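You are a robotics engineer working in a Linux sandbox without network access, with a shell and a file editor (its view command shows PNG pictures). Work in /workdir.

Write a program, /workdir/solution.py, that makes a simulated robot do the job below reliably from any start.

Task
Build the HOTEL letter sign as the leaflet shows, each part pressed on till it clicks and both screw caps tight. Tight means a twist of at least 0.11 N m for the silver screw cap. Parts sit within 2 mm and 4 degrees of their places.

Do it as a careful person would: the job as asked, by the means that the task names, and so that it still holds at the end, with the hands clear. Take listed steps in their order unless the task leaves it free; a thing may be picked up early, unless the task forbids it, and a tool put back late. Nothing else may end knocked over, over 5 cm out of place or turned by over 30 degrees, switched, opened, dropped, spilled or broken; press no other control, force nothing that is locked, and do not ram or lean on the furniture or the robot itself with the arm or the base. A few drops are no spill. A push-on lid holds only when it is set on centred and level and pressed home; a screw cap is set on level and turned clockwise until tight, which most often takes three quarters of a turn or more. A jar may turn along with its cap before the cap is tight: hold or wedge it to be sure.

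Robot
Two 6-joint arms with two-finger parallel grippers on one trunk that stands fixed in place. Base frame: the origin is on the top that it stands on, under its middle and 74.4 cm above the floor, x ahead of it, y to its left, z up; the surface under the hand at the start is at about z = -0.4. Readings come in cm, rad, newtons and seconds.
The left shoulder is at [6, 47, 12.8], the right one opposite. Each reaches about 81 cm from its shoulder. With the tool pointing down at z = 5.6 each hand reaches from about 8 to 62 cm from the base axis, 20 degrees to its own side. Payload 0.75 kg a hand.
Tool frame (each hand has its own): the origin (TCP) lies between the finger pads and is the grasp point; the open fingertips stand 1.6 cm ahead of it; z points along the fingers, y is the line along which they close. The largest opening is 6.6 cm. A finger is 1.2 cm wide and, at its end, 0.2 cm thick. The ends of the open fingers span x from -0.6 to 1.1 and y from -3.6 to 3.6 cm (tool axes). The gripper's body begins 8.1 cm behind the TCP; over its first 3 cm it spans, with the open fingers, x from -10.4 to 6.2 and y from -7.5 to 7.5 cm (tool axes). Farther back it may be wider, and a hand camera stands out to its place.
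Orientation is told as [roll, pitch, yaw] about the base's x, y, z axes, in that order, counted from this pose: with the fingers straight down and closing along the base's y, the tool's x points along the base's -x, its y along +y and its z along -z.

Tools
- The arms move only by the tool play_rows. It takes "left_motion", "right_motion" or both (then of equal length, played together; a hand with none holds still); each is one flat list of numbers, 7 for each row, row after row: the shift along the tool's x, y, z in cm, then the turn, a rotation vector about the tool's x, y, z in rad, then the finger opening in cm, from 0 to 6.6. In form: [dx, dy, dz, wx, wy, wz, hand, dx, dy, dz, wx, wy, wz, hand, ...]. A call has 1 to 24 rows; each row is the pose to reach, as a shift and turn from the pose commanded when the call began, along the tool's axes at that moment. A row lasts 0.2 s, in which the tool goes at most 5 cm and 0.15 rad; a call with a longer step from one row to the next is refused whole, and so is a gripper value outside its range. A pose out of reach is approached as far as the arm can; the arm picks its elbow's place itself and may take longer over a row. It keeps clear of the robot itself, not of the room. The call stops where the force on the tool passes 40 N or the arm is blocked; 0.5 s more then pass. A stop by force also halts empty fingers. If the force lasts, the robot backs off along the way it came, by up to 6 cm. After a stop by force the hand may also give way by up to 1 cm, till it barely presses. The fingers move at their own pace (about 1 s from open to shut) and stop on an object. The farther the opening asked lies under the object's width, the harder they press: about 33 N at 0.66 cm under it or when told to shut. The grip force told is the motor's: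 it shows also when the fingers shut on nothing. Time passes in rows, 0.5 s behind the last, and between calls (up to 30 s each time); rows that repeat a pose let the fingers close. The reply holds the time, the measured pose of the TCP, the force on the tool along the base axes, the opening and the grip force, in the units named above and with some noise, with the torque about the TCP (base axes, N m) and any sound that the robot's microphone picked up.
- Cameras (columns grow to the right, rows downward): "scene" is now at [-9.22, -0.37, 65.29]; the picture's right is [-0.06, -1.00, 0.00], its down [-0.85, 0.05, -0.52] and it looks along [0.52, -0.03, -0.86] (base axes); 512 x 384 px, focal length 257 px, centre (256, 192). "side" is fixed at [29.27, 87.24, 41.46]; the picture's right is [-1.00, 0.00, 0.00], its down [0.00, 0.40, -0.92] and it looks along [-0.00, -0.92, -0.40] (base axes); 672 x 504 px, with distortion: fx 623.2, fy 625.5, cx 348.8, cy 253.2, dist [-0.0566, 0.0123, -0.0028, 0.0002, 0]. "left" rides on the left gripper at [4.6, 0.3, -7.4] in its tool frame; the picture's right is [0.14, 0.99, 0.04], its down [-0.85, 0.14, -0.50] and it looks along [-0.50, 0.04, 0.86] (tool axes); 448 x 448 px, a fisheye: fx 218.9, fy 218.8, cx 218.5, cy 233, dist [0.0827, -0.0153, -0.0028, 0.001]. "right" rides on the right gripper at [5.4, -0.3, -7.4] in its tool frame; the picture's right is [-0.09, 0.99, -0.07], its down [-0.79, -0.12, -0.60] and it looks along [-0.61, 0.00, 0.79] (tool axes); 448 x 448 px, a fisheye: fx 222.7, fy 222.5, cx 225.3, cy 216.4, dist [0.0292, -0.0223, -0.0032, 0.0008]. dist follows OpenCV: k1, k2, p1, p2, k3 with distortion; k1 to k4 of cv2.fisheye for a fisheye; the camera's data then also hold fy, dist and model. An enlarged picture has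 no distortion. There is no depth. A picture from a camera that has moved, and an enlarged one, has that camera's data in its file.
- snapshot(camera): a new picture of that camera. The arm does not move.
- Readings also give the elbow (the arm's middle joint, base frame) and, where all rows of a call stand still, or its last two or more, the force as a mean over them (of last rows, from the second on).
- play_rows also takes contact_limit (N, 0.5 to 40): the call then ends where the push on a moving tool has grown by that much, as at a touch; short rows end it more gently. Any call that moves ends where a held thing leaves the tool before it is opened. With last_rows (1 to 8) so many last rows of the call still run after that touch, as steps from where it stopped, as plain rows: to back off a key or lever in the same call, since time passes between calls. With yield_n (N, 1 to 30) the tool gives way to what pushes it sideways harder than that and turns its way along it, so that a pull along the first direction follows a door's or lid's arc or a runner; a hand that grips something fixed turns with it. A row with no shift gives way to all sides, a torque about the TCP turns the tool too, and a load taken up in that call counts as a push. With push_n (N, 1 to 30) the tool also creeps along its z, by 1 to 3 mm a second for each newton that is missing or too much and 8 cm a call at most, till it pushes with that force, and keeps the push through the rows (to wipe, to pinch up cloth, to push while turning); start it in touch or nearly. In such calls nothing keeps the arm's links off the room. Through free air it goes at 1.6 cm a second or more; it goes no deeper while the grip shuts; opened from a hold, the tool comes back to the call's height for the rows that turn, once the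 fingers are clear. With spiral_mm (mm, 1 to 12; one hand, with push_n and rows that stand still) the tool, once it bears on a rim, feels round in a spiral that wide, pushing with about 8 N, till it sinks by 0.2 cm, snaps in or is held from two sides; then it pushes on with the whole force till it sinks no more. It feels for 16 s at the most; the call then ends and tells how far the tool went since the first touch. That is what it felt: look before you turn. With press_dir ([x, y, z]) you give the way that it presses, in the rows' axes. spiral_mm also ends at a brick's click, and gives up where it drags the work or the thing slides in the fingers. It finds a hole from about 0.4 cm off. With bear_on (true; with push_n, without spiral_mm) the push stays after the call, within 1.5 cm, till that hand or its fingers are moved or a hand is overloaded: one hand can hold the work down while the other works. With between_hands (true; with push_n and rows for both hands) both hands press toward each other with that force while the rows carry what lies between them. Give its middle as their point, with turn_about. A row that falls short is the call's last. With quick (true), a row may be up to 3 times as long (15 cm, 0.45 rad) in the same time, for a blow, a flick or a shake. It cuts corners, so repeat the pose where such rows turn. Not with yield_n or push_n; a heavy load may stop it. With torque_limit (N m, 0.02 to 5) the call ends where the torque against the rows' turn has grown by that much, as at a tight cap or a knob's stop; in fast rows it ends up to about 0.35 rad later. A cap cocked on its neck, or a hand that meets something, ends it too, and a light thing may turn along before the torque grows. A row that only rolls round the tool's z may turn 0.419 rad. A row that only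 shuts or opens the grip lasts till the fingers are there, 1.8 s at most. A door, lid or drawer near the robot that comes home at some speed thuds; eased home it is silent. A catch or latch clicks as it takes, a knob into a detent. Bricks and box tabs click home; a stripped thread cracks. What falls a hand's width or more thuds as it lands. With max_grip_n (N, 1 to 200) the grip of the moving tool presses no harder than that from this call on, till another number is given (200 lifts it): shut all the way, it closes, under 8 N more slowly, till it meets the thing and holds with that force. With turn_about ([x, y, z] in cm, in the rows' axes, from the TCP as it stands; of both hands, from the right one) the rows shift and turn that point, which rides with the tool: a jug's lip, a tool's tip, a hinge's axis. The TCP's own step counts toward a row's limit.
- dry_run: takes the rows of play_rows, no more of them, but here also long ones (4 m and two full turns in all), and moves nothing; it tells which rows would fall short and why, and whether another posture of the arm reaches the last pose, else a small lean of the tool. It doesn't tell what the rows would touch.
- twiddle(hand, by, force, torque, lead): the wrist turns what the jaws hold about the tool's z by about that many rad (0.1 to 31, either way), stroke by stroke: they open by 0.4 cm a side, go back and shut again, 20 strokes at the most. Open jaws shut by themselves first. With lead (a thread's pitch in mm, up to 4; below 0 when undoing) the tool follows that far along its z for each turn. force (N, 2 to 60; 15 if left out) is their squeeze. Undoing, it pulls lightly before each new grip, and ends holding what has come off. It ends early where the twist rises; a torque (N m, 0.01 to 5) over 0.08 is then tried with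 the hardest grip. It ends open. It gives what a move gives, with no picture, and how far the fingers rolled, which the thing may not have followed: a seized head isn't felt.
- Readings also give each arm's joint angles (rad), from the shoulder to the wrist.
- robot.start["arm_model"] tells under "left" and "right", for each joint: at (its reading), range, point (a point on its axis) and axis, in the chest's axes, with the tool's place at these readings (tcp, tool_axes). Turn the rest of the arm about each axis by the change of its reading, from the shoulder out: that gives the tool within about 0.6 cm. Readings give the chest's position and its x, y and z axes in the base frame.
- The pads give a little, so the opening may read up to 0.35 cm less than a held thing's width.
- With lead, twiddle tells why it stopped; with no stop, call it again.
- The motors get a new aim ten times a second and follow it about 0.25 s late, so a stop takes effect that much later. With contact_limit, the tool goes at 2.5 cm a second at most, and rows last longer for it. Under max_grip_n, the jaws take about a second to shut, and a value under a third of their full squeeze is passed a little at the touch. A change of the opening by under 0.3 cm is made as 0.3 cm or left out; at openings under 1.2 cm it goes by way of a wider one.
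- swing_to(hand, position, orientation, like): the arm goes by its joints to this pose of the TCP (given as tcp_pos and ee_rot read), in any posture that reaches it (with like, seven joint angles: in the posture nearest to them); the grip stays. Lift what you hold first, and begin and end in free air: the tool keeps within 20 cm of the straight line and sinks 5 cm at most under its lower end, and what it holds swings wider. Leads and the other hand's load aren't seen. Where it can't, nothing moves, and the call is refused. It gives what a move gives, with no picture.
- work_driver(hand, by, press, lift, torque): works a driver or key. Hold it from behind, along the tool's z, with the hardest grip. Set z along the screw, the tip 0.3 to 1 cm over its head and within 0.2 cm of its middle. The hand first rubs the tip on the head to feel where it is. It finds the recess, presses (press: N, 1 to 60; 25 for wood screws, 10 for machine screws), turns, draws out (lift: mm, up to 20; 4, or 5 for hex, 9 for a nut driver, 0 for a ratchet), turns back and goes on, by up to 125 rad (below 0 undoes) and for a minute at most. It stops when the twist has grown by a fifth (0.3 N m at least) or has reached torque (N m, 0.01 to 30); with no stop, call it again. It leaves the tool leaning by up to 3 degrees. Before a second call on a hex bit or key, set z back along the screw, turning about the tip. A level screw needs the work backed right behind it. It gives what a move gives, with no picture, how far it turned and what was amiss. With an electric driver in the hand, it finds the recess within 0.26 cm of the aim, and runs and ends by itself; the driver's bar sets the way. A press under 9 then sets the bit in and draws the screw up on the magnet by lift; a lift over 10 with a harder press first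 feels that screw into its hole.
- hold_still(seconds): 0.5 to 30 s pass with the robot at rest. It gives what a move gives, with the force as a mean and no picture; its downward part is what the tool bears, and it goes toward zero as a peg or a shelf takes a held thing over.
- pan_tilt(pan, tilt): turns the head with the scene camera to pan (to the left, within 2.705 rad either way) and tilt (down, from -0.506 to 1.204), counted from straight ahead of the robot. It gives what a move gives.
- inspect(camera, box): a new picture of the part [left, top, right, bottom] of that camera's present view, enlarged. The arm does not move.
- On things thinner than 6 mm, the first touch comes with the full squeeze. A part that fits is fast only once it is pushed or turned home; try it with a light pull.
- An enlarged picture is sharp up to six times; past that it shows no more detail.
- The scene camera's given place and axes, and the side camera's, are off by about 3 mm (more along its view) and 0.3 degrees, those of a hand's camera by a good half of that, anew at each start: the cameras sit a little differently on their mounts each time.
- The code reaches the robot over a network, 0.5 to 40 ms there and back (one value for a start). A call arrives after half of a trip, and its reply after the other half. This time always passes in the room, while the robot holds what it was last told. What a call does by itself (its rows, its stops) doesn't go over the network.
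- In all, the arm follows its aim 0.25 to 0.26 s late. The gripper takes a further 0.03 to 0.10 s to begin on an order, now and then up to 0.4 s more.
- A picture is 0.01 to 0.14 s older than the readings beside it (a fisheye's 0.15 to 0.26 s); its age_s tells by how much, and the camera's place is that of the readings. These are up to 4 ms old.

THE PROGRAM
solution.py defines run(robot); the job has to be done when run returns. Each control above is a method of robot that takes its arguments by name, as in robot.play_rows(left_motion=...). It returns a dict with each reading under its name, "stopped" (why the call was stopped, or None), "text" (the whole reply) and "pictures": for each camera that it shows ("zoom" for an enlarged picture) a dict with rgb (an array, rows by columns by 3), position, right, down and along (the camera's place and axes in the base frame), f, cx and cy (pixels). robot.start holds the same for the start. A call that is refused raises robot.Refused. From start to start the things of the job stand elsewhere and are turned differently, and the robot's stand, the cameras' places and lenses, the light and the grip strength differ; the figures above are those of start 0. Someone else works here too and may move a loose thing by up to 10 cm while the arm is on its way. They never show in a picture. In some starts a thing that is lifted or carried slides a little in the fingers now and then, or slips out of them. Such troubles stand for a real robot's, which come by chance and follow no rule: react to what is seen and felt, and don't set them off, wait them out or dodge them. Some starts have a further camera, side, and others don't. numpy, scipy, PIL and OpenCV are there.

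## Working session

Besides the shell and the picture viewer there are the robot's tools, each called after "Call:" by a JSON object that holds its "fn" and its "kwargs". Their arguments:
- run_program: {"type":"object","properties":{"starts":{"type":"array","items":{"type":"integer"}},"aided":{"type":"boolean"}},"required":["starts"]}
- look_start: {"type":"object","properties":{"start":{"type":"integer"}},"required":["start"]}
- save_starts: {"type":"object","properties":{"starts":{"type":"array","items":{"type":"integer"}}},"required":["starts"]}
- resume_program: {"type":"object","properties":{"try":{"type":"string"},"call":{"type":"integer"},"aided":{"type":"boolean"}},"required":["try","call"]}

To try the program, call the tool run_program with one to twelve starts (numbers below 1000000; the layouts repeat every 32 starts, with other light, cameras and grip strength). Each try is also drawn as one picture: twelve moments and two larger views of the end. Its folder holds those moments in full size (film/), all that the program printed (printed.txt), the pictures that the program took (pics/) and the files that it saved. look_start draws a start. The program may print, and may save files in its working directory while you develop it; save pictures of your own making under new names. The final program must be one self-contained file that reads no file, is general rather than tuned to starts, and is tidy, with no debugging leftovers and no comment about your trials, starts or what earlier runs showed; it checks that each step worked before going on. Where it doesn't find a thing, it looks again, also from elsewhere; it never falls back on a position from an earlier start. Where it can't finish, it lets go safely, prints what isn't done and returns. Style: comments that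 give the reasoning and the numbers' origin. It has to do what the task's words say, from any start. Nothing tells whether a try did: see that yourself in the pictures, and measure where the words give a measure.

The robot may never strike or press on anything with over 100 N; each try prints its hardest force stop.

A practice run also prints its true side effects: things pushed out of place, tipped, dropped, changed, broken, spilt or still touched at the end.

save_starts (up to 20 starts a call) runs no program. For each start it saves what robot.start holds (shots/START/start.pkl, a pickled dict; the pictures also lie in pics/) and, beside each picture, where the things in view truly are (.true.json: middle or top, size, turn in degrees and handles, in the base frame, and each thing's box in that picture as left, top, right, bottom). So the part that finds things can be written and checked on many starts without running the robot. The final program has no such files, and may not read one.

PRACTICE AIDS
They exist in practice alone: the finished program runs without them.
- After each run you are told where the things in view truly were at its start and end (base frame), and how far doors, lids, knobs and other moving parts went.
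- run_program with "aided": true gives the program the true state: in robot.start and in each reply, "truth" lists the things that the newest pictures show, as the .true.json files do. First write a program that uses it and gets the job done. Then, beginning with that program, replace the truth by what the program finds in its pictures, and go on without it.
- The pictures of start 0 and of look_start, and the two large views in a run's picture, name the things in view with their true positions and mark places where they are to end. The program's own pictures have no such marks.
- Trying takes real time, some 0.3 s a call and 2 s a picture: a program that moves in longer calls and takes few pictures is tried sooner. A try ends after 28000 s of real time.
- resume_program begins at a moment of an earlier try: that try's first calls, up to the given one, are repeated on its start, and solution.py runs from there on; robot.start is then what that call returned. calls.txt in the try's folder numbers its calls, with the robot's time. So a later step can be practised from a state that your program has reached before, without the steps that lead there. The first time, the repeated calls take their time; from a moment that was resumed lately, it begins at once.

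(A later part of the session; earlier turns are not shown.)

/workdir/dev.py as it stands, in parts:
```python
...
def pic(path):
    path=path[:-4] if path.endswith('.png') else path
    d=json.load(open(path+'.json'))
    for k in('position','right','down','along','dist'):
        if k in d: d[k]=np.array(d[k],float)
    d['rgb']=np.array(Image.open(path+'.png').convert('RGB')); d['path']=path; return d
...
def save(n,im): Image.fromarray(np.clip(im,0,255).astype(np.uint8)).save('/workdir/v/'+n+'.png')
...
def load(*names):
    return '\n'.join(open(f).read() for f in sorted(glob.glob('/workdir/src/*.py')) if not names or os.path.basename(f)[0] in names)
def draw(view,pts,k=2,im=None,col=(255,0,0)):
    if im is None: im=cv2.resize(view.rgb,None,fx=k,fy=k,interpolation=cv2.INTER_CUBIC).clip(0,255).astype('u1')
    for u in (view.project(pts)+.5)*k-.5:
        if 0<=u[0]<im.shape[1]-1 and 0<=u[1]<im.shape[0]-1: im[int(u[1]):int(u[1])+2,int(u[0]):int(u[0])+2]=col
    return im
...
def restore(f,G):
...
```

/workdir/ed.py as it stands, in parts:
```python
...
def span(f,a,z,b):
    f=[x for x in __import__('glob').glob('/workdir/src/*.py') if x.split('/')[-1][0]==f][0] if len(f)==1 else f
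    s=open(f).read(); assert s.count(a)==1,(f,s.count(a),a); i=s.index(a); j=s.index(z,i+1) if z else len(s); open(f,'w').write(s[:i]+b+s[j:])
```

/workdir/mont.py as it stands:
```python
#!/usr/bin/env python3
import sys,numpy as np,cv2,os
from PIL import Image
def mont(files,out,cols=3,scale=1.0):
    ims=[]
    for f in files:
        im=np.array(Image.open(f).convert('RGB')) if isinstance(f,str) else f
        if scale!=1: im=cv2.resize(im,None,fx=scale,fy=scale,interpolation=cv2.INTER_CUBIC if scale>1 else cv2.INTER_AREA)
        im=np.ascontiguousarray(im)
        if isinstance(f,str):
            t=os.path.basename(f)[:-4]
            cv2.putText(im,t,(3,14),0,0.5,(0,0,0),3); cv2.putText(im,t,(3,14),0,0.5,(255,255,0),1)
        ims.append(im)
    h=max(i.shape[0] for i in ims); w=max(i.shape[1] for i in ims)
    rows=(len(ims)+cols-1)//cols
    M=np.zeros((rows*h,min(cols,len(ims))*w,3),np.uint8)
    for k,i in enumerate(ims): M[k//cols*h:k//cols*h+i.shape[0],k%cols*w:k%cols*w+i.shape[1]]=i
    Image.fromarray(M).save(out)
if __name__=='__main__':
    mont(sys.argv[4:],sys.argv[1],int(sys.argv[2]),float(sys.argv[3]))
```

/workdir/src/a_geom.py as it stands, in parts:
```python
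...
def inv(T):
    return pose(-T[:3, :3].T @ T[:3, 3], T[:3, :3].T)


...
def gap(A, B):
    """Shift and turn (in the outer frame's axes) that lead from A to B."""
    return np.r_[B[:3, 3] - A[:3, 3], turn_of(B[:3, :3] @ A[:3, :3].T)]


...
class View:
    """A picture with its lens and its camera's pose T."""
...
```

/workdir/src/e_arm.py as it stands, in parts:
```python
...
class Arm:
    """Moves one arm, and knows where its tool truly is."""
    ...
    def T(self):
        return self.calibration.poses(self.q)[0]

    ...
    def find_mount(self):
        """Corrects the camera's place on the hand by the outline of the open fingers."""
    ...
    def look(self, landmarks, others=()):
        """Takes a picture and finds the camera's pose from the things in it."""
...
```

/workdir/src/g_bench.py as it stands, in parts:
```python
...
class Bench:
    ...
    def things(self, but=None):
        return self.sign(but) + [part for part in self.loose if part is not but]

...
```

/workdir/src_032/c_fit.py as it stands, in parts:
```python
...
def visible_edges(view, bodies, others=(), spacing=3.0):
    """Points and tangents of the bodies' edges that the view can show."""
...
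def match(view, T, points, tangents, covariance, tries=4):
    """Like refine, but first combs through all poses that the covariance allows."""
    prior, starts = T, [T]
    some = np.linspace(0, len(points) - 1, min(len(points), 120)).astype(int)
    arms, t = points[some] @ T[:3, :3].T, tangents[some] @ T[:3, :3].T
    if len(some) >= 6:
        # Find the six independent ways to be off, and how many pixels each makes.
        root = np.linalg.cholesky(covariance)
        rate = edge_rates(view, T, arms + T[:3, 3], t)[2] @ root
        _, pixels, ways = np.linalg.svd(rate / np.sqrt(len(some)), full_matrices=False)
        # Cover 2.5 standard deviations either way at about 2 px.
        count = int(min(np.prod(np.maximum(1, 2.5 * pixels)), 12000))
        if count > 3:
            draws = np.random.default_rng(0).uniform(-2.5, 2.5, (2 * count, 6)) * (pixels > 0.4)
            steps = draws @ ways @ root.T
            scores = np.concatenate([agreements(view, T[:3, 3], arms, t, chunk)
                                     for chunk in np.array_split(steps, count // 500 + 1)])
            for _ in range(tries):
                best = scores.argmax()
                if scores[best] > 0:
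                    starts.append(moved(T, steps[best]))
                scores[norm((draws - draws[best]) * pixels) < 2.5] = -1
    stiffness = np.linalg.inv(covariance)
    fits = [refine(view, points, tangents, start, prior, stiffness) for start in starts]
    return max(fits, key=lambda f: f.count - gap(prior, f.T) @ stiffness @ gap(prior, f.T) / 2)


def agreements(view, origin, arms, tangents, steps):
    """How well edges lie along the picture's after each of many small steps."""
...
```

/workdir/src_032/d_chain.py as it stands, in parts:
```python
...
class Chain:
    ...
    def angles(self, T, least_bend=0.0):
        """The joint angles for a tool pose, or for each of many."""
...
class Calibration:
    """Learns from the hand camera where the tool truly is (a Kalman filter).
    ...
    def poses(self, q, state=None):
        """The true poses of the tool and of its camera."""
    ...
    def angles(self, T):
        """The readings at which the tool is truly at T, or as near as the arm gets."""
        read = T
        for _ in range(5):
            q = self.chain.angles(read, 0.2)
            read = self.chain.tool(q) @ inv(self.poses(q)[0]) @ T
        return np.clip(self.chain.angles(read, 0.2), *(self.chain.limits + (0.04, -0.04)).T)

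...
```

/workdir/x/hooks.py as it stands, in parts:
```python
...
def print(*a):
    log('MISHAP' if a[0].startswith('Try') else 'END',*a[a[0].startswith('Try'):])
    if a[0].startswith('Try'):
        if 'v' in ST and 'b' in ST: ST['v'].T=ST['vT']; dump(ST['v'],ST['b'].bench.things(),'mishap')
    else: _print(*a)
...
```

```bash
cd /workdir && grep -E "look 0\.[0-5]" runs/0{29,3[1-6]}_*/log.txt | cut -c1-190; cat t29.py; cat dev.py | head -60; ls runs/036_start117/pics | sed -n 40,60p; cat runs/036_start117/pics/025_left.json; ls runs/036_start117 | grep -v -E '^[0-9]'; ls shots | head -50
```

```text
runs/029_start67/log.txt: 921    #105 look 0.59/43 [ 0.02 -0.03  0.04] HANDED 0.96 w 1.03 [ 0.08  0.    0.01  0.   -0.    0.  ]
runs/031_start75/log.txt: 150    #15 look 0.55/371 [-0.12 -0.06 -0.44] took True 0.90 w 0.99 miss [-0.11  0.04  0.09]
runs/032_start83/log.txt: 941    #106 look 0.44/122 [-0.1   0.05  0.08] HANDED 0.90 w 1.07 [ 0.    0.    0.1   0.   -0.01  0.  ]
runs/032_start88/log.txt:1049    #112 look 0.36/121 [-0.06 -0.02 -0.19] HANDED 0.94 w 1.04 [ 0.03  0.    0.03  0.   -0.    0.  ]
runs/033_start115/log.txt:1001    #122 look 0.44/105 [0. 0. 0.] HANDED 0.87 w 1.07 [-0.05  0.   -0.02  0.   -0.    0.  ]
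runs/033_start115/log.txt:1177    #140 look 0.45/145 [0. 0. 0.] HANDED 0.85 w 1.10 [ 0.    0.    0.07  0.   -0.    0.  ]
runs/033_start120/log.txt:  56 calibrated right #7 look 0.45/467 [0. 0. 0.]
runs/033_start120/log.txt: 205    #24 look 0.47/260 [0. 0. 0.] hold 0.83/0.84 [ 0.09  0.01 -0.24 -0.   -0.    0.02] w 1.01
runs/033_start120/log.txt: 208    #25 look 0.46/204 [0. 0. 0.] hold 0.87 [ 0.02 -0.   -0.05 -0.   -0.   -0.  ] w 1.01
runs/033_start120/log.txt: 220    #26 look 0.46/198 [0. 0. 0.] hold 0.88 [-0.01  0.   -0.14 -0.    0.04 -0.01] w 1.01
runs/033_start120/log.txt: 236    #27 look 0.47/238 [0. 0. 0.] hold 0.87 [ 0.01  0.   -0.13  0.    0.02 -0.  ] w 1.01
runs/033_start120/log.txt: 251    #28 look 0.44/235 [0. 0. 0.] hold 0.86 [ 0.01  0.01 -0.13  0.    0.02 -0.  ] w 1.01
runs/033_start120/log.txt:1140    #120 look 0.57/278 [ 0.05 -0.01  0.  ] HANDED 0.83 w 1.04 [-0.25  0.   -0.16  0.   -0.01  0.  ]
runs/033_start120/log.txt:1310    #136 look 0.55/44 [ 0.04 -0.    0.03] HANDED 0.96 w 1.01 [-0.27  0.   -0.15  0.   -0.01  0.  ]
runs/033_start95/log.txt: 958    #110 look 0.36/105 [0. 0. 0.] HANDED 0.88 w 1.06 [ 0.15  0.   -0.07  0.    0.    0.  ]
runs/036_start117/log.txt: 108    #13 look 0.42/263 [0. 0. 0.] part 0.55 [ 1.05  0.27 -0.08 -1.52 -0.4  -0.  ] [ 0.2   0.   -0.49 -1.  ]
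runs/036_start117/log.txt: 108    #13 look 0.42/263 [0. 0. 0.] took None 0.54/0.50 w 6.59 miss [0.28 0.06 5.62]
runs/036_start117/log.txt: 126    #15 look 0.38/217 [0. 0. 0.] part 0.56 [ 0.87  0.08  0.77 -1.03 -0.64 -0.23] [ 0.    0.   -0.49 -1.  ]
runs/036_start117/log.txt: 126    #15 look 0.38/217 [0. 0. 0.] took None 0.65/0.59 w 6.59 miss [0.4  0.02 5.15]
runs/036_start117/log.txt: 279    #29 look 0.55/630 [-0.77 -0.79  0.21] part 0.90 [ 0.05 -0.07 -0.01 -0.01 -0.   -0.01] [ 1.   -0.56  0.   -1.  ]
runs/036_start118/log.txt: 471    #48 look 0.00/0 [0. 0. 0.] took True 0.77 w 3.65 miss [-0.17 -0.07 -0.03]
runs/036_start118/log.txt: 615    #64 look 0.56/24 [ 0.   -0.04  0.02] took True 0.98 w 1.67 miss [-0.08  0.05 -0.13]
from dev import *
import dev,types
exec(load(*'abcdefgh'))
np.set_printoptions(precision=2,suppress=True,linewidth=200)
def mkarms(start=0):
    s=pickle.load(open('shots/%d/start.pkl'%start,'rb'))
    return [types.SimpleNamespace(name=n,shunned=[],chain=Chain(s['arm_model'][n],np.array(s['chest position']))) for n in('left','right')]
arms=mkarms()
if __name__=='__main__':
  b,v=dev.restore('runs/025_start55/131s.pkl',globals())
  for p in b.loose:
    print(p.kind,p.T)
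    G=Grasps(p.shape,p.kind,p.letter,b.scale); rel=b.relief(p); tools=p.T@G.poses
    st=arms[0].chain.strain(tools); lean=np.degrees(np.arccos(-tools[:,2,2])); ok=np.isfinite(st)&(lean<69)
    e=rel.headroom(apply(p.T,G.ends),.125); r=rel.headroom(apply(p.T,G.rest),1.25)
    print(len(st),ok.sum(),(ok&(e>.2)).sum(),(ok&(r>.8)).sum(),((e>.2)&(r>.8)).sum())
    m=(e>.2)&(r>.8); print(np.c_[lean,arms[0].chain.angles(tools)][m][::8][:12]); print(arms[0].chain.limits.T)
import json,glob,pickle,numpy as np,cv2,os
from PIL import Image
from mont import mont
np.set_printoptions(precision=3,suppress=True,linewidth=170)
def pic(path):
    path=path[:-4] if path.endswith('.png') else path
    d=json.load(open(path+'.json'))
    for k in('position','right','down','along','dist'):
        if k in d: d[k]=np.array(d[k],float)
    d['rgb']=np.array(Image.open(path+'.png').convert('RGB')); d['path']=path; return d
def truth(start):
    T={}
    for f in sorted(glob.glob(f'/workdir/shots/{start}/pics/*.true.json')):
        for t in json.load(open(f))['things']: T[(t['name'],tuple(t['centre']))]=t
    return list(T.values())
def save(n,im): Image.fromarray(np.clip(im,0,255).astype(np.uint8)).save('/workdir/v/'+n+'.png')
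def stitch(tiles):
    cx=max(t['cx'] for t in tiles); cy=max(t['cy'] for t in tiles)
    W=int(max(cx-t['cx'] for t in tiles))+512; H=int(max(cy-t['cy'] for t in tiles))+384
    acc=np.zeros((H,W,4),np.float32)
    for t in tiles:
        M=np.float32([[1,0,cx-t['cx']],[0,1,cy-t['cy']]])
        acc+=cv2.warpAffine(np.dstack([t['rgb'],np.ones((384,512))]).astype(np.float32),M,(W,H))
    d=dict(tiles[0]); d.update(cx=cx,cy=cy,rgb=(acc[...,:3]/np.maximum(acc[...,3:],1e-6)).astype(np.uint8)); return d
def load(*names):
    return '\n'.join(open(f).read() for f in sorted(glob.glob('/workdir/src/*.py')) if not names or os.path.basename(f)[0] in names)
def draw(view,pts,k=2,im=None,col=(255,0,0)):
    if im is None: im=cv2.resize(view.rgb,None,fx=k,fy=k,interpolation=cv2.INTER_CUBIC).clip(0,255).astype('u1')
    for u in (view.project(pts)+.5)*k-.5:
        if 0<=u[0]<im.shape[1]-1 and 0<=u[1]<im.shape[0]-1: im[int(u[1]):int(u[1])+2,int(u[0]):int(u[0])+2]=col
    return im
def surveys():
    for d in sorted(glob.glob('/workdir/runs/00[45]_*')):
        if d.endswith('005_start0'): continue
        yield int(d.split('start')[1]),[pic(f) for f in sorted(glob.glob(d+'/pics/*zoom.png'))[:8]]
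def restore(f,G):
    v,T,k,grey,cl,(L,S)=pickle.load(open(f,'rb')); w=G['View'].__new__(G['View']); vars(w).update(v); w.rgb=np.float32(w.rgb)
    Body,Relief=G['Body'],G['Relief']; b=G['Bench'].__new__(G['Bench']); key=round(k,6)
    if key not in restore.c:
        sh=G['kit_shapes'](k); room=G['surroundings'](T,k); restore.c[key]=(sh,room,Relief(-9,[Body(sh['mat',''],T,'mat')]+room).heights)
    b.shapes,b.room,b.floor=restore.c[key]; b.scale=k; b.grey=grey; b.refuted=[]; b.plate=Body(b.shapes['plate',''],T,'plate'); b.mat=Body(b.shapes['mat',''],T,'mat'); b.level=T[2,3]-1.1*k
    b.cluttered=np.unpackbits(cl).reshape(680,1120); b.loose,b.seated=[[Body(b.shapes[a,c],P,a,c) for a,c,P in X] for X in(L,S)]
    s0=os.path.dirname(f)+'/001s.pkl'
    if s0 not in restore.c:
        w0=G['View'].__new__(G['View']); vars(w0).update(pickle.load(open(s0,'rb'))[0]); w0.rgb=np.float32(w0.rgb)
        restore.c[s0]=G['grey_patches'](w0,grey)
    b.patches,b.colours=restore.c[s0]
    return b,w
restore.c={}
024_left.png
025_left.json
025_left.png
027_left.json
027_left.png
030_left.json
030_left.png
034_right.json
034_right.png
035_right.json
035_right.png
037_right.json
037_right.png
040_right.json
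040_right.png
043_right.json
043_right.png
045_right.json
045_right.png
052_right.json
052_right.png
{"position": [20.95, 8.01, 28.1], "right": [0.0045, 0.9984, 0.058], "down": [0.8168, -0.0372, 0.5757], "along": [0.5769, 0.0448, -0.8156], "f": 232.7, "cx": 220.1, "cy": 224.9, "fy": 232.6, "dist": [0.0837, -0.0146, -0.0023, 0.0015], "model": "fisheye", "age_s": 0.198}calls.txt
film
film.png
log.txt
pics
printed.txt
settle.txt
solution.py
0
1
10
11
12
13
14
15
16
17
18
19
2
20
21
22
23
24
25
26
27
28
29
3
30
31
4
5
6
7
8
9
```

Call:
{"fn": "save_starts", "kwargs": {"starts": [117,120]}}

```text
shots/117: start.pkl, pics/000_scene.true.json, pics/000_right.true.json, pics/000_left.true.json, pics/000_side.true.json
shots/120: start.pkl, pics/000_scene.true.json, pics/000_right.true.json, pics/000_left.true.json, pics/000_side.true.json
```

```bash
cd /workdir && ls -d runs/0{29,3[1-46]}_* | sed 's/.*start//' | tr '\n' ','
```

```text
67,69,70,71,72,73,85,87,71,72,74,75,76,77,78,79,80,81,85,87,103,82,83,84,86,88,89,90,91,92,93,94,100,101,115,116,120,121,126,95,96,97,98,99,102,104,105,106,107,108,109,110,111,112,113,114,117,118,119,122,123,124,125,127,135,140,144,147,
```

Call:
{"fn": "save_starts", "kwargs": {"starts": [67,69,70,71,72,73,85,87,74,75,76,77,78,79,80,81,103,82,83,84]}}

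```text
shots/67: start.pkl, pics/000_scene.true.json, pics/000_right.true.json, pics/000_left.true.json, pics/000_side.true.json
shots/69: start.pkl, pics/000_scene.true.json, pics/000_right.true.json, pics/000_left.true.json, pics/000_side.true.json
shots/70: start.pkl, pics/000_scene.true.json, pics/000_right.true.json, pics/000_left.true.json, pics/000_side.true.json
shots/71: start.pkl, pics/000_scene.true.json, pics/000_right.true.json, pics/000_left.true.json, pics/000_side.true.json
shots/72: start.pkl, pics/000_scene.true.json, pics/000_right.true.json, pics/000_left.true.json, pics/000_side.true.json
shots/73: start.pkl, pics/000_scene.true.json, pics/000_right.true.json, pics/000_left.true.json, pics/000_side.true.json
shots/85: start.pkl, pics/000_scene.true.json, pics/000_right.true.json, pics/000_left.true.json, pics/000_side.true.json
shots/87: start.pkl, pics/000_scene.true.json, pics/000_right.true.json, pics/000_left.true.json, pics/000_side.true.json
shots/74: start.pkl, pics/000_scene.true.json, pics/000_right.true.json, pics/000_left.true.json, pics/000_side.true.json
shots/75: start.pkl, pics/000_scene.true.json, pics/000_right.true.json, pics/000_left.true.json, pics/000_side.true.json
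shots/76: start.pkl, pics/000_scene.true.json, pics/000_right.true.json, pics/000_left.true.json, pics/000_side.true.json
shots/77: start.pkl, pics/000_scene.true.json, pics/000_right.true.json, pics/000_left.true.json, pics/000_side.true.json
shots/78: start.pkl, pics/000_scene.true.json, pics/000_right.true.json, pics/000_left.true.json, pics/000_side.true.json
shots/79: start.pkl, pics/000_scene.true.json, pics/000_right.true.json, pics/000_left.true.json, pics/000_side.true.json
shots/80: start.pkl, pics/000_scene.true.json, pics/000_right.true.json, pics/000_left.true.json, pics/000_side.true.json
shots/81: start.pkl, pics/000_scene.true.json, pics/000_right.true.json, pics/000_left.true.json, pics/000_side.true.json
shots/103: start.pkl, pics/000_scene.true.json, pics/000_right.true.json, pics/000_left.true.json, pics/000_side.true.json
shots/82: start.pkl, pics/000_scene.true.json, pics/000_right.true.json, pics/000_left.true.json, pics/000_side.true.json
shots/83: start.pkl, pics/000_scene.true.json, pics/000_right.true.json, pics/000_left.true.json, pics/000_side.true.json
shots/84: start.pkl, pics/000_scene.true.json, pics/000_right.true.json, pics/000_left.true.json, pics/000_side.true.json
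```

Call:
{"fn": "save_starts", "kwargs": {"starts": [86,88,89,90,91,92,93,94,100,101,115,116,121,126,95,96,97,98,99,102]}}

```text
shots/86: start.pkl, pics/000_scene.true.json, pics/000_right.true.json, pics/000_left.true.json, pics/000_side.true.json
shots/88: start.pkl, pics/000_scene.true.json, pics/000_right.true.json, pics/000_left.true.json, pics/000_side.true.json
shots/89: start.pkl, pics/000_scene.true.json, pics/000_right.true.json, pics/000_left.true.json, pics/000_side.true.json
shots/90: start.pkl, pics/000_scene.true.json, pics/000_right.true.json, pics/000_left.true.json, pics/000_side.true.json
shots/91: start.pkl, pics/000_scene.true.json, pics/000_right.true.json, pics/000_left.true.json, pics/000_side.true.json
shots/92: start.pkl, pics/000_scene.true.json, pics/000_right.true.json, pics/000_left.true.json, pics/000_side.true.json
shots/93: start.pkl, pics/000_scene.true.json, pics/000_right.true.json, pics/000_left.true.json, pics/000_side.true.json
shots/94: start.pkl, pics/000_scene.true.json, pics/000_right.true.json, pics/000_left.true.json, pics/000_side.true.json
shots/100: start.pkl, pics/000_scene.true.json, pics/000_right.true.json, pics/000_left.true.json, pics/000_side.true.json
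shots/101: start.pkl, pics/000_scene.true.json, pics/000_right.true.json, pics/000_left.true.json, pics/000_side.true.json
shots/115: start.pkl, pics/000_scene.true.json, pics/000_right.true.json, pics/000_left.true.json, pics/000_side.true.json
shots/116: start.pkl, pics/000_scene.true.json, pics/000_right.true.json, pics/000_left.true.json, pics/000_side.true.json
shots/121: start.pkl, pics/000_scene.true.json, pics/000_right.true.json, pics/000_left.true.json, pics/000_side.true.json
shots/126: start.pkl, pics/000_scene.true.json, pics/000_right.true.json, pics/000_left.true.json, pics/000_side.true.json
shots/95: start.pkl, pics/000_scene.true.json, pics/000_right.true.json, pics/000_left.true.json, pics/000_side.true.json
shots/96: start.pkl, pics/000_scene.true.json, pics/000_right.true.json, pics/000_left.true.json, pics/000_side.true.json
shots/97: start.pkl, pics/000_scene.true.json, pics/000_right.true.json, pics/000_left.true.json, pics/000_side.true.json
shots/98: start.pkl, pics/000_scene.true.json, pics/000_right.true.json, pics/000_left.true.json, pics/000_side.true.json
shots/99: start.pkl, pics/000_scene.true.json, pics/000_right.true.json, pics/000_left.true.json, pics/000_side.true.json
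shots/102: start.pkl, pics/000_scene.true.json, pics/000_right.true.json, pics/000_left.true.json, pics/000_side.true.json
```

Call:
{"fn": "save_starts", "kwargs": {"starts": [104,105,106,107,108,109,110,111,112,113,114,118,119,122,123,124,125,127,135,140]}}

```text
shots/104: start.pkl, pics/000_scene.true.json, pics/000_right.true.json, pics/000_left.true.json, pics/000_side.true.json
shots/105: start.pkl, pics/000_scene.true.json, pics/000_right.true.json, pics/000_left.true.json, pics/000_side.true.json
shots/106: start.pkl, pics/000_scene.true.json, pics/000_right.true.json, pics/000_left.true.json, pics/000_side.true.json
shots/107: start.pkl, pics/000_scene.true.json, pics/000_right.true.json, pics/000_left.true.json, pics/000_side.true.json
shots/108: start.pkl, pics/000_scene.true.json, pics/000_right.true.json, pics/000_left.true.json, pics/000_side.true.json
shots/109: start.pkl, pics/000_scene.true.json, pics/000_right.true.json, pics/000_left.true.json, pics/000_side.true.json
shots/110: start.pkl, pics/000_scene.true.json, pics/000_right.true.json, pics/000_left.true.json, pics/000_side.true.json
shots/111: start.pkl, pics/000_scene.true.json, pics/000_right.true.json, pics/000_left.true.json, pics/000_side.true.json
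shots/112: start.pkl, pics/000_scene.true.json, pics/000_right.true.json, pics/000_left.true.json, pics/000_side.true.json
shots/113: start.pkl, pics/000_scene.true.json, pics/000_right.true.json, pics/000_left.true.json, pics/000_side.true.json
shots/114: start.pkl, pics/000_scene.true.json, pics/000_right.true.json, pics/000_left.true.json, pics/000_side.true.json
shots/118: start.pkl, pics/000_scene.true.json, pics/000_right.true.json, pics/000_left.true.json, pics/000_side.true.json
shots/119: start.pkl, pics/000_scene.true.json, pics/000_right.true.json, pics/000_left.true.json, pics/000_side.true.json
shots/122: start.pkl, pics/000_scene.true.json, pics/000_right.true.json, pics/000_left.true.json, pics/000_side.true.json
shots/123: start.pkl, pics/000_scene.true.json, pics/000_right.true.json, pics/000_left.true.json, pics/000_side.true.json
shots/124: start.pkl, pics/000_scene.true.json, pics/000_right.true.json, pics/000_left.true.json, pics/000_side.true.json
shots/125: start.pkl, pics/000_scene.true.json, pics/000_right.true.json, pics/000_left.true.json, pics/000_side.true.json
shots/127: start.pkl, pics/000_scene.true.json, pics/000_right.true.json, pics/000_left.true.json, pics/000_side.true.json
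shots/135: start.pkl, pics/000_scene.true.json, pics/000_right.true.json, pics/000_left.true.json, pics/000_side.true.json
shots/140: start.pkl, pics/000_scene.true.json, pics/000_right.true.json, pics/000_left.true.json, pics/000_side.true.json
```

```bash
cd /workdir && cat > t48.py <<'EOF'
# offline replay of the calibration looks
from t29 import *
import sys
class Fake:
    def __init__(s,start): s.start=start; s.p=None
    def hold_still(s,**k): return s.start
    def snapshot(s,camera): return dict(pictures={camera:s.p or s.start['pictures'][camera]})
_rf=refine; LAST={}
def refine(*a):
    LAST['f']=_rf(*a); return LAST['f']
def setup(run,name):
    n=int(run.split('start')[1]); st=pickle.load(open('shots/%d/start.pkl'%n,'rb'))
    fk=Fake(st); arm=Arm(fk,name); m0=arm.calibration.mount.copy()
    fs=[f for f in sorted(glob.glob(run+'/pics/*_%s.png'%name),key=lambda f:int(os.path.basename(f).split('_')[0]))][2:]
    def goto(f):
        fk.p=pic(f); arm.q=arm.chain.angles(View(fk.p).T@inv(m0))
    return arm,fs,goto
if __name__=='__main__':
    run,name=sys.argv[1:3]; run='runs/'+run
    b,v=dev.restore(run+'/001s.pkl',globals())
    arm,fs,goto=setup(run,name)
    goto(fs[0]); print(arm.find_mount()); ims=[]
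    for f in fs[1:4]:
        goto(f); e=arm.calibration.poses(arm.q)[1]; v=arm.look(b.things())
        print(f,'%.2f/%d worst %.2f'%(LAST['f'].score,LAST['f'].count,LAST['f'].worst),gap(e,v.T)); print(arm.calibration.state/arm.calibration.deviations)
        ims.append(draw(v,visible_edges(v,b.things(),spacing=5)[0],k=1.5))
    save('a',np.hstack(ims))
EOF
python3 t48.py 033_start120 right; cp v/a.png v/b.png; python3 t48.py 036_start117 left
```

```text
True
TrueTraceback (most recent call last):
  File "/workdir/t48.py", line 25, in <module>
    print(f,'%.2f/%d worst %.2f'%(LAST['f'].score,LAST['f'].count,LAST['f'].worst),gap(e,v.T)); print(arm.calibration.state/arm.calibration.deviations)
                                  ~~~~^^^^^
KeyError: 'f'
Traceback (most recent call last):
  File "/workdir/t48.py", line 25, in <module>
    print(f,'%.2f/%d worst %.2f'%(LAST['f'].score,LAST['f'].count,LAST['f'].worst),gap(e,v.T)); print(arm.calibration.state/arm.calibration.deviations)
                                  ~~~~^^^^^
KeyError: 'f'
```

View /workdir/v/a.png

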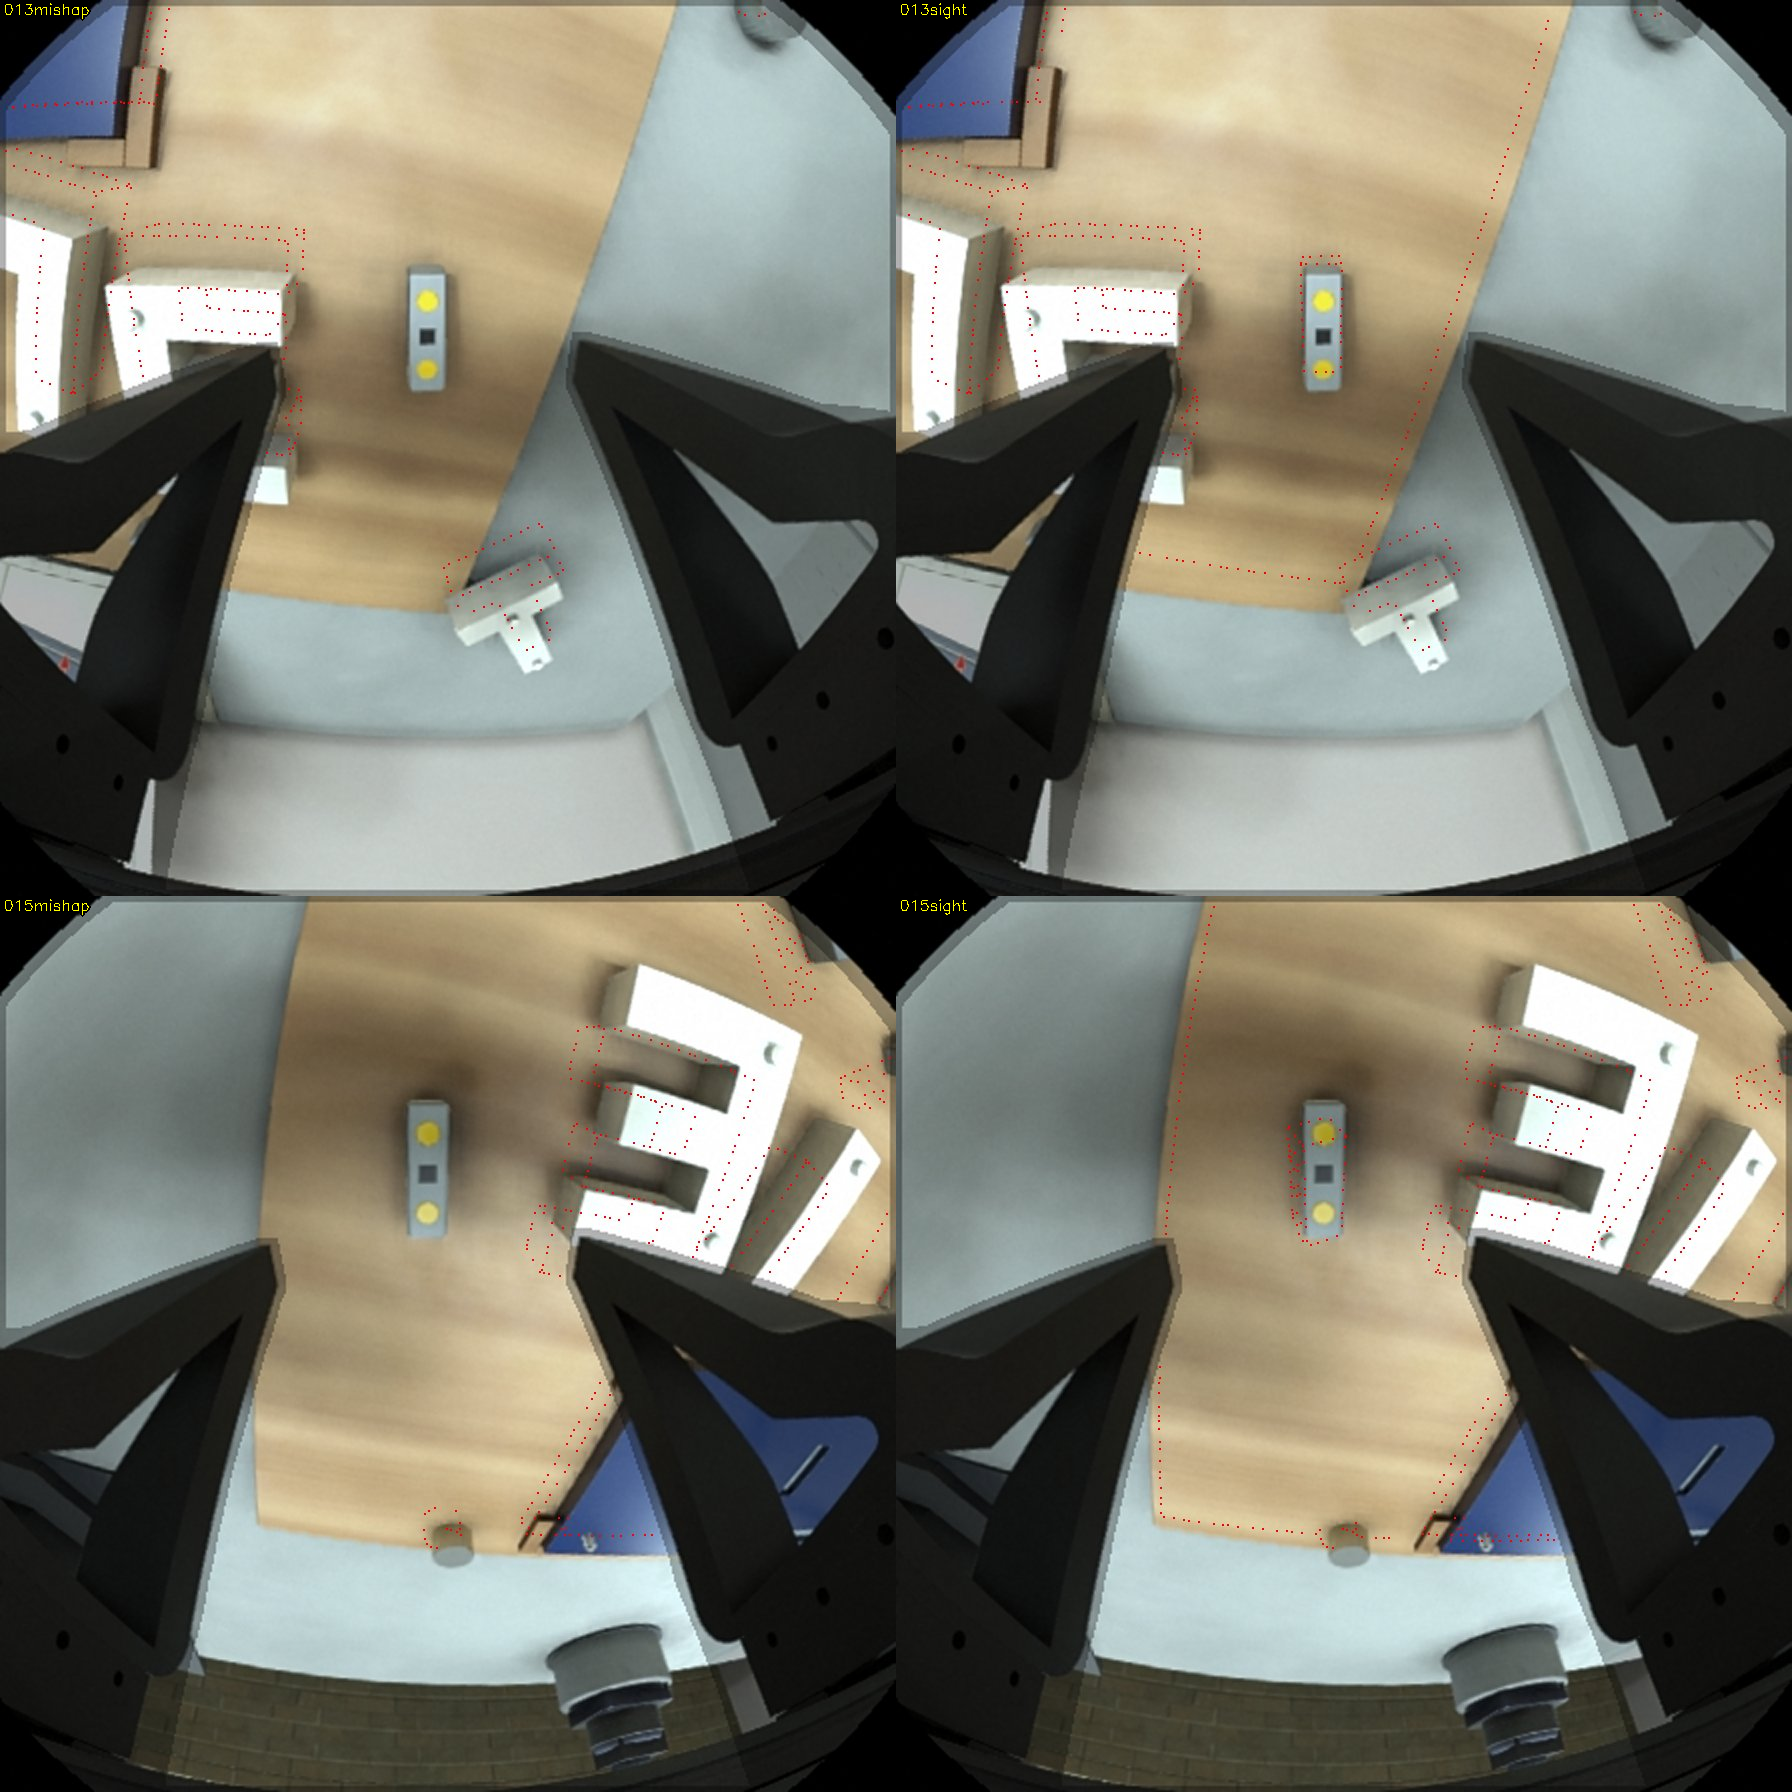

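```bash
cd /workdir && sed -i "s/^from t29 import \*/from dev import *\nimport dev\nexec(load(*'abcdefgh'))\nnp.set_printoptions(precision=2,suppress=True,linewidth=200)/" t48.py && python3 t48.py 033_start120 right; cp v/a.png v/b.png; python3 t48.py 036_start117 left
```

```text
True
runs/033_start120/pics/035_right.png 0.95/998 worst 0.95 [-0.98  0.32  0.3  -0.    0.02 -0.01]
[ 0.28 -0.06  0.15  0.5   0.4   0.43  0.   -0.03  0.06  0.   -0.    0.   -0.33  0.14  0.15 -0.   -0.01  0.02 -0.38  0.05  0.02 -0.02  0.02  0.03  0.05 -0.04  0.02  0.02 -0.02  0.03 -0.05]
runs/033_start120/pics/037_right.png 0.92/1009 worst 0.90 [ 0.04 -0.    0.11 -0.    0.   -0.  ]
[ 0.2  -0.04  0.24  0.52  0.4   0.37  0.   -0.21  0.13 -0.    0.    0.   -0.17  0.32  0.13 -0.03 -0.05  0.02 -0.57  0.14 -0.03 -0.02 -0.16  0.04  0.04  0.09 -0.05  0.43 -0.1   0.2  -0.18]
runs/033_start120/pics/040_right.png 0.90/930 worst 0.86 [-0.04 -0.03 -0.   -0.   -0.    0.  ]
[ 0.05 -0.04  0.3   0.49  0.38  0.19  0.   -0.23  0.15 -0.09  0.02  0.   -0.25  0.53  0.09 -0.04 -0.06  0.   -0.77  0.15  0.02  0.02 -0.25 -0.16  0.02  0.06  0.07  0.25 -0.43 -0.04  0.26]
True
runs/036_start117/pics/025_left.png 0.58/516 worst 0.35 [ 0.92  1.14 -0.22  0.03 -0.01 -0.02]
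[ 0.38 -0.1   0.28  0.75  0.46  0.89  0.   -0.06  0.12  0.   -0.    0.    0.37  0.4   0.1  -0.01  0.    0.03  0.22 -0.06  0.07 -0.02 -0.03 -0.01  0.1   0.05  0.05  0.01  0.03 -0.01 -0.1 ]
runs/036_start117/pics/027_left.png 0.93/1261 worst 0.91 [-0.65 -1.26 -0.35  0.01 -0.03  0.  ]
[-1.11 -0.88 -0.34  1.25  1.42 -0.64  0.    0.33 -0.02 -0.1   0.07  0.    1.54  0.39 -1.85 -0.29  0.52 -0.08  1.28 -4.    0.86  0.21 -0.95  0.26 -0.07 -0.69 -2.91 -1.04  0.04 -0.83  0.2 ]
runs/036_start117/pics/030_left.png 0.94/911 worst 0.91 [-0.14 -0.33 -0.02  0.01 -0.   -0.01]
[-1.65 -1.01 -0.08  1.44  1.41 -1.07  0.    0.23  0.1  -0.16 -0.03  0.    2.38  0.06 -1.24 -0.56  0.97 -0.1   2.07 -2.22  1.22  0.02 -0.28 -0.38 -0.14 -0.3  -1.85  0.12  1.19 -0.25 -1.61]
```

```bash
cd /workdir && ls runs/033_start120/pics | grep png | sed -n 18,34p | tr '\n' ' '; cat > t49.py <<'EOF'
from t48 import *
import t48,time
runs=[r for r in sorted(glob.glob('runs/029_*')+glob.glob('runs/03[1-46]_*')) if os.path.exists('shots/'+r.split('start')[1])]
for run in runs[int(sys.argv[1])::2]:
    b,v=dev.restore(run+'/001s.pkl',vars(t48)); out=''
    for name in('left','right'):
        arm,fs,goto=setup(run,name); goto(fs[0]); arm.find_mount(); m=arm.calibration.mount; t=time.time()
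        for f in fs[1:4]:
            arm.calibration=Calibration(arm.chain,m,arm.calibration.eye)
            goto(f); arm.look(b.things()); out+=' %.2f'%LAST['f'].score
        out+=' %.1fs |'%((time.time()-t)/3)
    print(run,out,flush=True); dev.restore.c.clear()
EOF
export OMP_NUM_THREADS=1 OPENBLAS_NUM_THREADS=1; (timeout 560 python3 t49.py 0 > v/c0.txt & timeout 560 python3 t49.py 1 > v/c1.txt; wait); cat v/c0.txt v/c1.txt | wc -l; cat v/c0.txt v/c1.txt | grep -E " 0\.[0-7]"
```

```text
020_zoom.png 021_zoom.png 024_left.png 025_left.png 027_left.png 030_left.png 034_right.png 035_right.png 037_right.png 040_right.png 045_left.png 047_left.png 055_left.png 058_left.png 066_left.png 069_left.png 077_left.png 66
runs/029_start67  0.88 0.65 0.90 0.8s | 0.90 0.93 0.92 0.8s |
runs/029_start70  0.92 0.63 0.75 0.9s | 0.71 0.59 0.90 1.0s |
runs/029_start72  0.94 0.72 0.50 1.0s | 0.97 0.95 0.93 0.9s |
runs/029_start85  0.89 0.51 0.82 0.9s | 0.94 0.93 0.58 0.9s |
runs/031_start74  0.92 0.93 0.56 0.9s | 0.74 0.95 0.93 0.9s |
runs/031_start76  0.92 0.60 0.89 0.9s | 0.96 0.93 0.61 0.8s |
runs/031_start80  0.93 0.92 0.75 0.9s | 0.96 0.67 0.61 0.9s |
runs/031_start85  0.90 0.51 0.82 0.9s | 0.94 0.65 0.65 0.8s |
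runs/032_start103  0.90 0.89 0.50 0.9s | 0.97 0.94 0.92 0.8s |
runs/032_start83  0.91 0.88 0.91 0.9s | 0.67 0.94 0.94 1.0s |
runs/032_start86  0.71 0.48 0.68 1.0s | 0.95 0.93 0.92 0.8s |
runs/032_start89  0.93 0.58 0.93 0.9s | 0.95 0.92 0.91 1.0s |
runs/032_start91  0.94 0.65 0.89 1.0s | 0.94 0.73 0.89 1.0s |
runs/033_start100  0.80 0.53 0.89 0.9s | 0.95 0.95 0.60 0.8s |
runs/033_start115  0.88 0.76 0.64 0.9s | 0.74 0.91 0.89 0.9s |
runs/033_start120  0.93 0.91 0.51 1.0s | 0.95 0.92 0.45 0.9s |
runs/033_start126  0.90 0.92 0.83 0.9s | 0.95 0.89 0.48 0.8s |
runs/033_start98  0.92 0.80 0.89 0.9s | 0.97 0.67 0.94 0.8s |
runs/034_start105  0.90 0.82 0.64 1.0s | 0.95 0.46 0.91 0.9s |
runs/034_start107  0.93 0.92 0.45 0.9s | 0.94 0.86 0.89 0.9s |
runs/034_start109  0.62 0.89 0.64 0.9s | 0.96 0.94 0.71 0.9s |
runs/034_start111  0.91 0.94 0.94 1.0s | 0.96 0.92 0.58 0.9s |
runs/034_start113  0.91 0.92 0.93 0.8s | 0.94 0.60 0.91 1.0s |
runs/036_start117  0.58 0.92 0.48 0.9s | 0.94 0.92 0.93 0.8s |
runs/036_start119  0.73 0.49 0.90 0.8s | 0.97 0.75 0.95 0.8s |
runs/036_start123  0.93 0.70 0.46 0.8s | 0.93 0.92 0.65 0.9s |
runs/036_start135  0.74 0.91 0.57 0.9s | 0.96 0.90 0.90 0.8s |
runs/029_start69  0.86 0.50 0.89 0.9s | 0.95 0.85 0.90 0.8s |
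runs/029_start71  0.93 0.71 0.93 0.8s | 0.95 0.89 0.87 0.9s |
runs/029_start73  0.93 0.76 0.56 1.0s | 0.95 0.59 0.87 0.9s |
runs/029_start87  0.90 0.90 0.90 1.0s | 0.94 0.90 0.53 0.9s |
runs/031_start72  0.94 0.73 0.89 0.9s | 0.72 0.95 0.92 0.8s |
runs/031_start75  0.92 0.91 0.58 0.9s | 0.97 0.94 0.96 1.0s |
runs/031_start79  0.91 0.92 0.50 0.8s | 0.93 0.94 0.94 0.9s |
runs/031_start81  0.92 0.93 0.88 0.8s | 0.71 0.81 0.90 0.9s |
runs/032_start90  0.93 0.81 0.75 0.8s | 0.97 0.96 0.94 0.8s |
runs/032_start92  0.62 0.73 0.84 1.0s | 0.81 0.73 0.47 1.0s |
runs/033_start101  0.91 0.93 0.55 1.0s | 0.95 0.94 0.94 0.8s |
runs/033_start121  0.92 0.54 0.93 0.9s | 0.94 0.92 0.94 1.0s |
runs/033_start95  0.90 0.86 0.66 1.0s | 0.96 0.92 0.93 0.9s |
runs/033_start97  0.92 0.70 0.88 0.9s | 0.95 0.60 0.64 0.9s |
runs/033_start99  0.77 0.42 0.85 0.8s | 0.95 0.62 0.93 0.8s |
runs/034_start104  0.92 0.70 0.61 0.8s | 0.97 0.92 0.75 0.9s |
runs/034_start106  0.90 0.92 0.90 0.8s | 0.94 0.55 0.91 0.9s |
runs/034_start108  0.84 0.92 0.83 0.9s | 0.97 0.60 0.54 0.8s |
runs/034_start110  0.49 0.66 0.71 0.9s | 0.95 0.94 0.90 0.8s |
runs/034_start112  0.92 0.92 0.79 1.0s | 0.96 0.94 0.93 0.9s |
runs/034_start114  0.92 0.91 0.59 1.0s | 0.95 0.92 0.90 0.8s |
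runs/036_start118  0.92 0.67 0.88 0.8s | 0.94 0.92 0.94 0.9s |
runs/036_start122  0.93 0.93 0.77 0.8s | 0.96 0.95 0.93 0.9s |
runs/036_start124  0.89 0.89 0.85 1.0s | 0.97 0.60 0.44 0.9s |
runs/036_start127  0.90 0.90 0.66 0.8s | 0.96 0.92 0.89 0.8s |
runs/036_start140  0.91 0.67 0.57 0.8s | 0.96 0.90 0.86 0.8s |
```

```bash
cd /workdir && cp -r src src_036 && python3 - <<'EOF'
from ed import *
span('c','        # Cover 2.5 standard deviations either way at about 2 px.','            for _ in range(tries):','''        # Cover 2.5 standard deviations either way at about 2 px.
        count, random = int(np.prod(np.maximum(1, 2.5 * pixels))), np.random.default_rng(0)
        if count > 3:
            draws = random.uniform(-2.5, 2.5, (2 * min(count, 12000), 6)) * (pixels > 0.4)
            # Where those would be too many, it closes in on the best, to so many pixels.
            for width in (0, 5, 3, 2) if count > 12000 else (0,):
                if width:
                    draws = np.repeat(draws[np.argsort(scores)[-50:]], 120, 0)
                    draws += random.normal(0, np.minimum(0.7, 0.5 * width / pixels), draws.shape)
                steps = draws @ ways @ root.T
                scores = np.concatenate([agreements(view, T[:3, 3], arms, t, chunk)
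                                         for chunk in np.array_split(steps, len(steps) // 1000 + 1)])
''')
EOF
sed -n '/^def match/,/^def agreements/p' src/c_fit.py; cat ed.py; grep -n "field" src/a_geom.py
```

```text
def match(view, T, points, tangents, covariance, tries=4):
    """Like refine, but first combs through all poses that the covariance allows."""
    prior, starts = T, [T]
    some = np.linspace(0, len(points) - 1, min(len(points), 120)).astype(int)
    arms, t = points[some] @ T[:3, :3].T, tangents[some] @ T[:3, :3].T
    if len(some) >= 6:
        # Find the six independent ways to be off, and how many pixels each makes.
        root = np.linalg.cholesky(covariance)
        rate = edge_rates(view, T, arms + T[:3, 3], t)[2] @ root
        _, pixels, ways = np.linalg.svd(rate / np.sqrt(len(some)), full_matrices=False)
        # Cover 2.5 standard deviations either way at about 2 px.
        count, random = int(np.prod(np.maximum(1, 2.5 * pixels))), np.random.default_rng(0)
        if count > 3:
            draws = random.uniform(-2.5, 2.5, (2 * min(count, 12000), 6)) * (pixels > 0.4)
            # Where those would be too many, it closes in on the best, to so many pixels.
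            for width in (0, 5, 3, 2) if count > 12000 else (0,):
                if width:
                    draws = np.repeat(draws[np.argsort(scores)[-50:]], 120, 0)
                    draws += random.normal(0, np.minimum(0.7, 0.5 * width / pixels), draws.shape)
                steps = draws @ ways @ root.T
                scores = np.concatenate([agreements(view, T[:3, 3], arms, t, chunk)
                                         for chunk in np.array_split(steps, len(steps) // 1000 + 1)])
            for _ in range(tries):
                best = scores.argmax()
                if scores[best] > 0:
                    starts.append(moved(T, steps[best]))
                scores[norm((draws - draws[best]) * pixels) < 2.5] = -1
    stiffness = np.linalg.inv(covariance)
    fits = [refine(view, points, tangents, start, prior, stiffness) for start in starts]
    return max(fits, key=lambda f: f.count - gap(prior, f.T) @ stiffness @ gap(prior, f.T) / 2)


def agreements(view, origin, arms, tangents, steps):
def sub(f,a,b):
    f=[x for x in __import__('glob').glob('/workdir/src/*.py') if x.split('/')[-1][0]==f][0] if len(f)==1 else f
    s=open(f).read(); assert s.count(a)==1,(f,s.count(a),a); open(f,'w').write(s.replace(a,b))
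def span(f,a,z,b):
    f=[x for x in __import__('glob').glob('/workdir/src/*.py') if x.split('/')[-1][0]==f][0] if len(f)==1 else f
    s=open(f).read(); assert s.count(a)==1,(f,s.count(a),a); i=s.index(a); j=s.index(z,i+1) if z else len(s); open(f,'w').write(s[:i]+b+s[j:])
107:def edge_field(rgb, blur, least_contrast):
113:    field = np.dstack([yy - xx, -2 * xy]) / (xx + yy + floor)[..., None]
114:    return cv2.GaussianBlur(field, (0, 0), blur)
166:    def field(self):
167:        return edge_field(self.rgb, 1.5, 0.05) * self.usable[..., None]
```

```bash
cd /workdir && cat > cal.sh <<'EOF'
export OMP_NUM_THREADS=1 OPENBLAS_NUM_THREADS=1; (timeout 570 python3 t49.py 0 > v/c0.txt & timeout 570 python3 t49.py 1 > v/c1.txt; wait)
cat v/c0.txt v/c1.txt | python3 -c "
import sys,re,numpy as np
L=[l for l in sys.stdin]
A=np.array([[float(x) for x in re.findall(r' (\d\.\d\d)(?= )',l)] for l in L])
print(len(A),'below .8:',(A<.8).sum(0),'below .7:',(A<.7).sum(0),L[0].strip())
for l,a in zip(L,A):
    if min(a[[0,3]])<.8: print(l.strip())
"
EOF
bash cal.sh
```

```text
66 below .8: [0 0 0 0 0 0] below .7: [0 0 0 0 0 0] runs/029_start67  0.88 0.91 0.90 1.4s | 0.95 0.93 0.92 1.5s |
```

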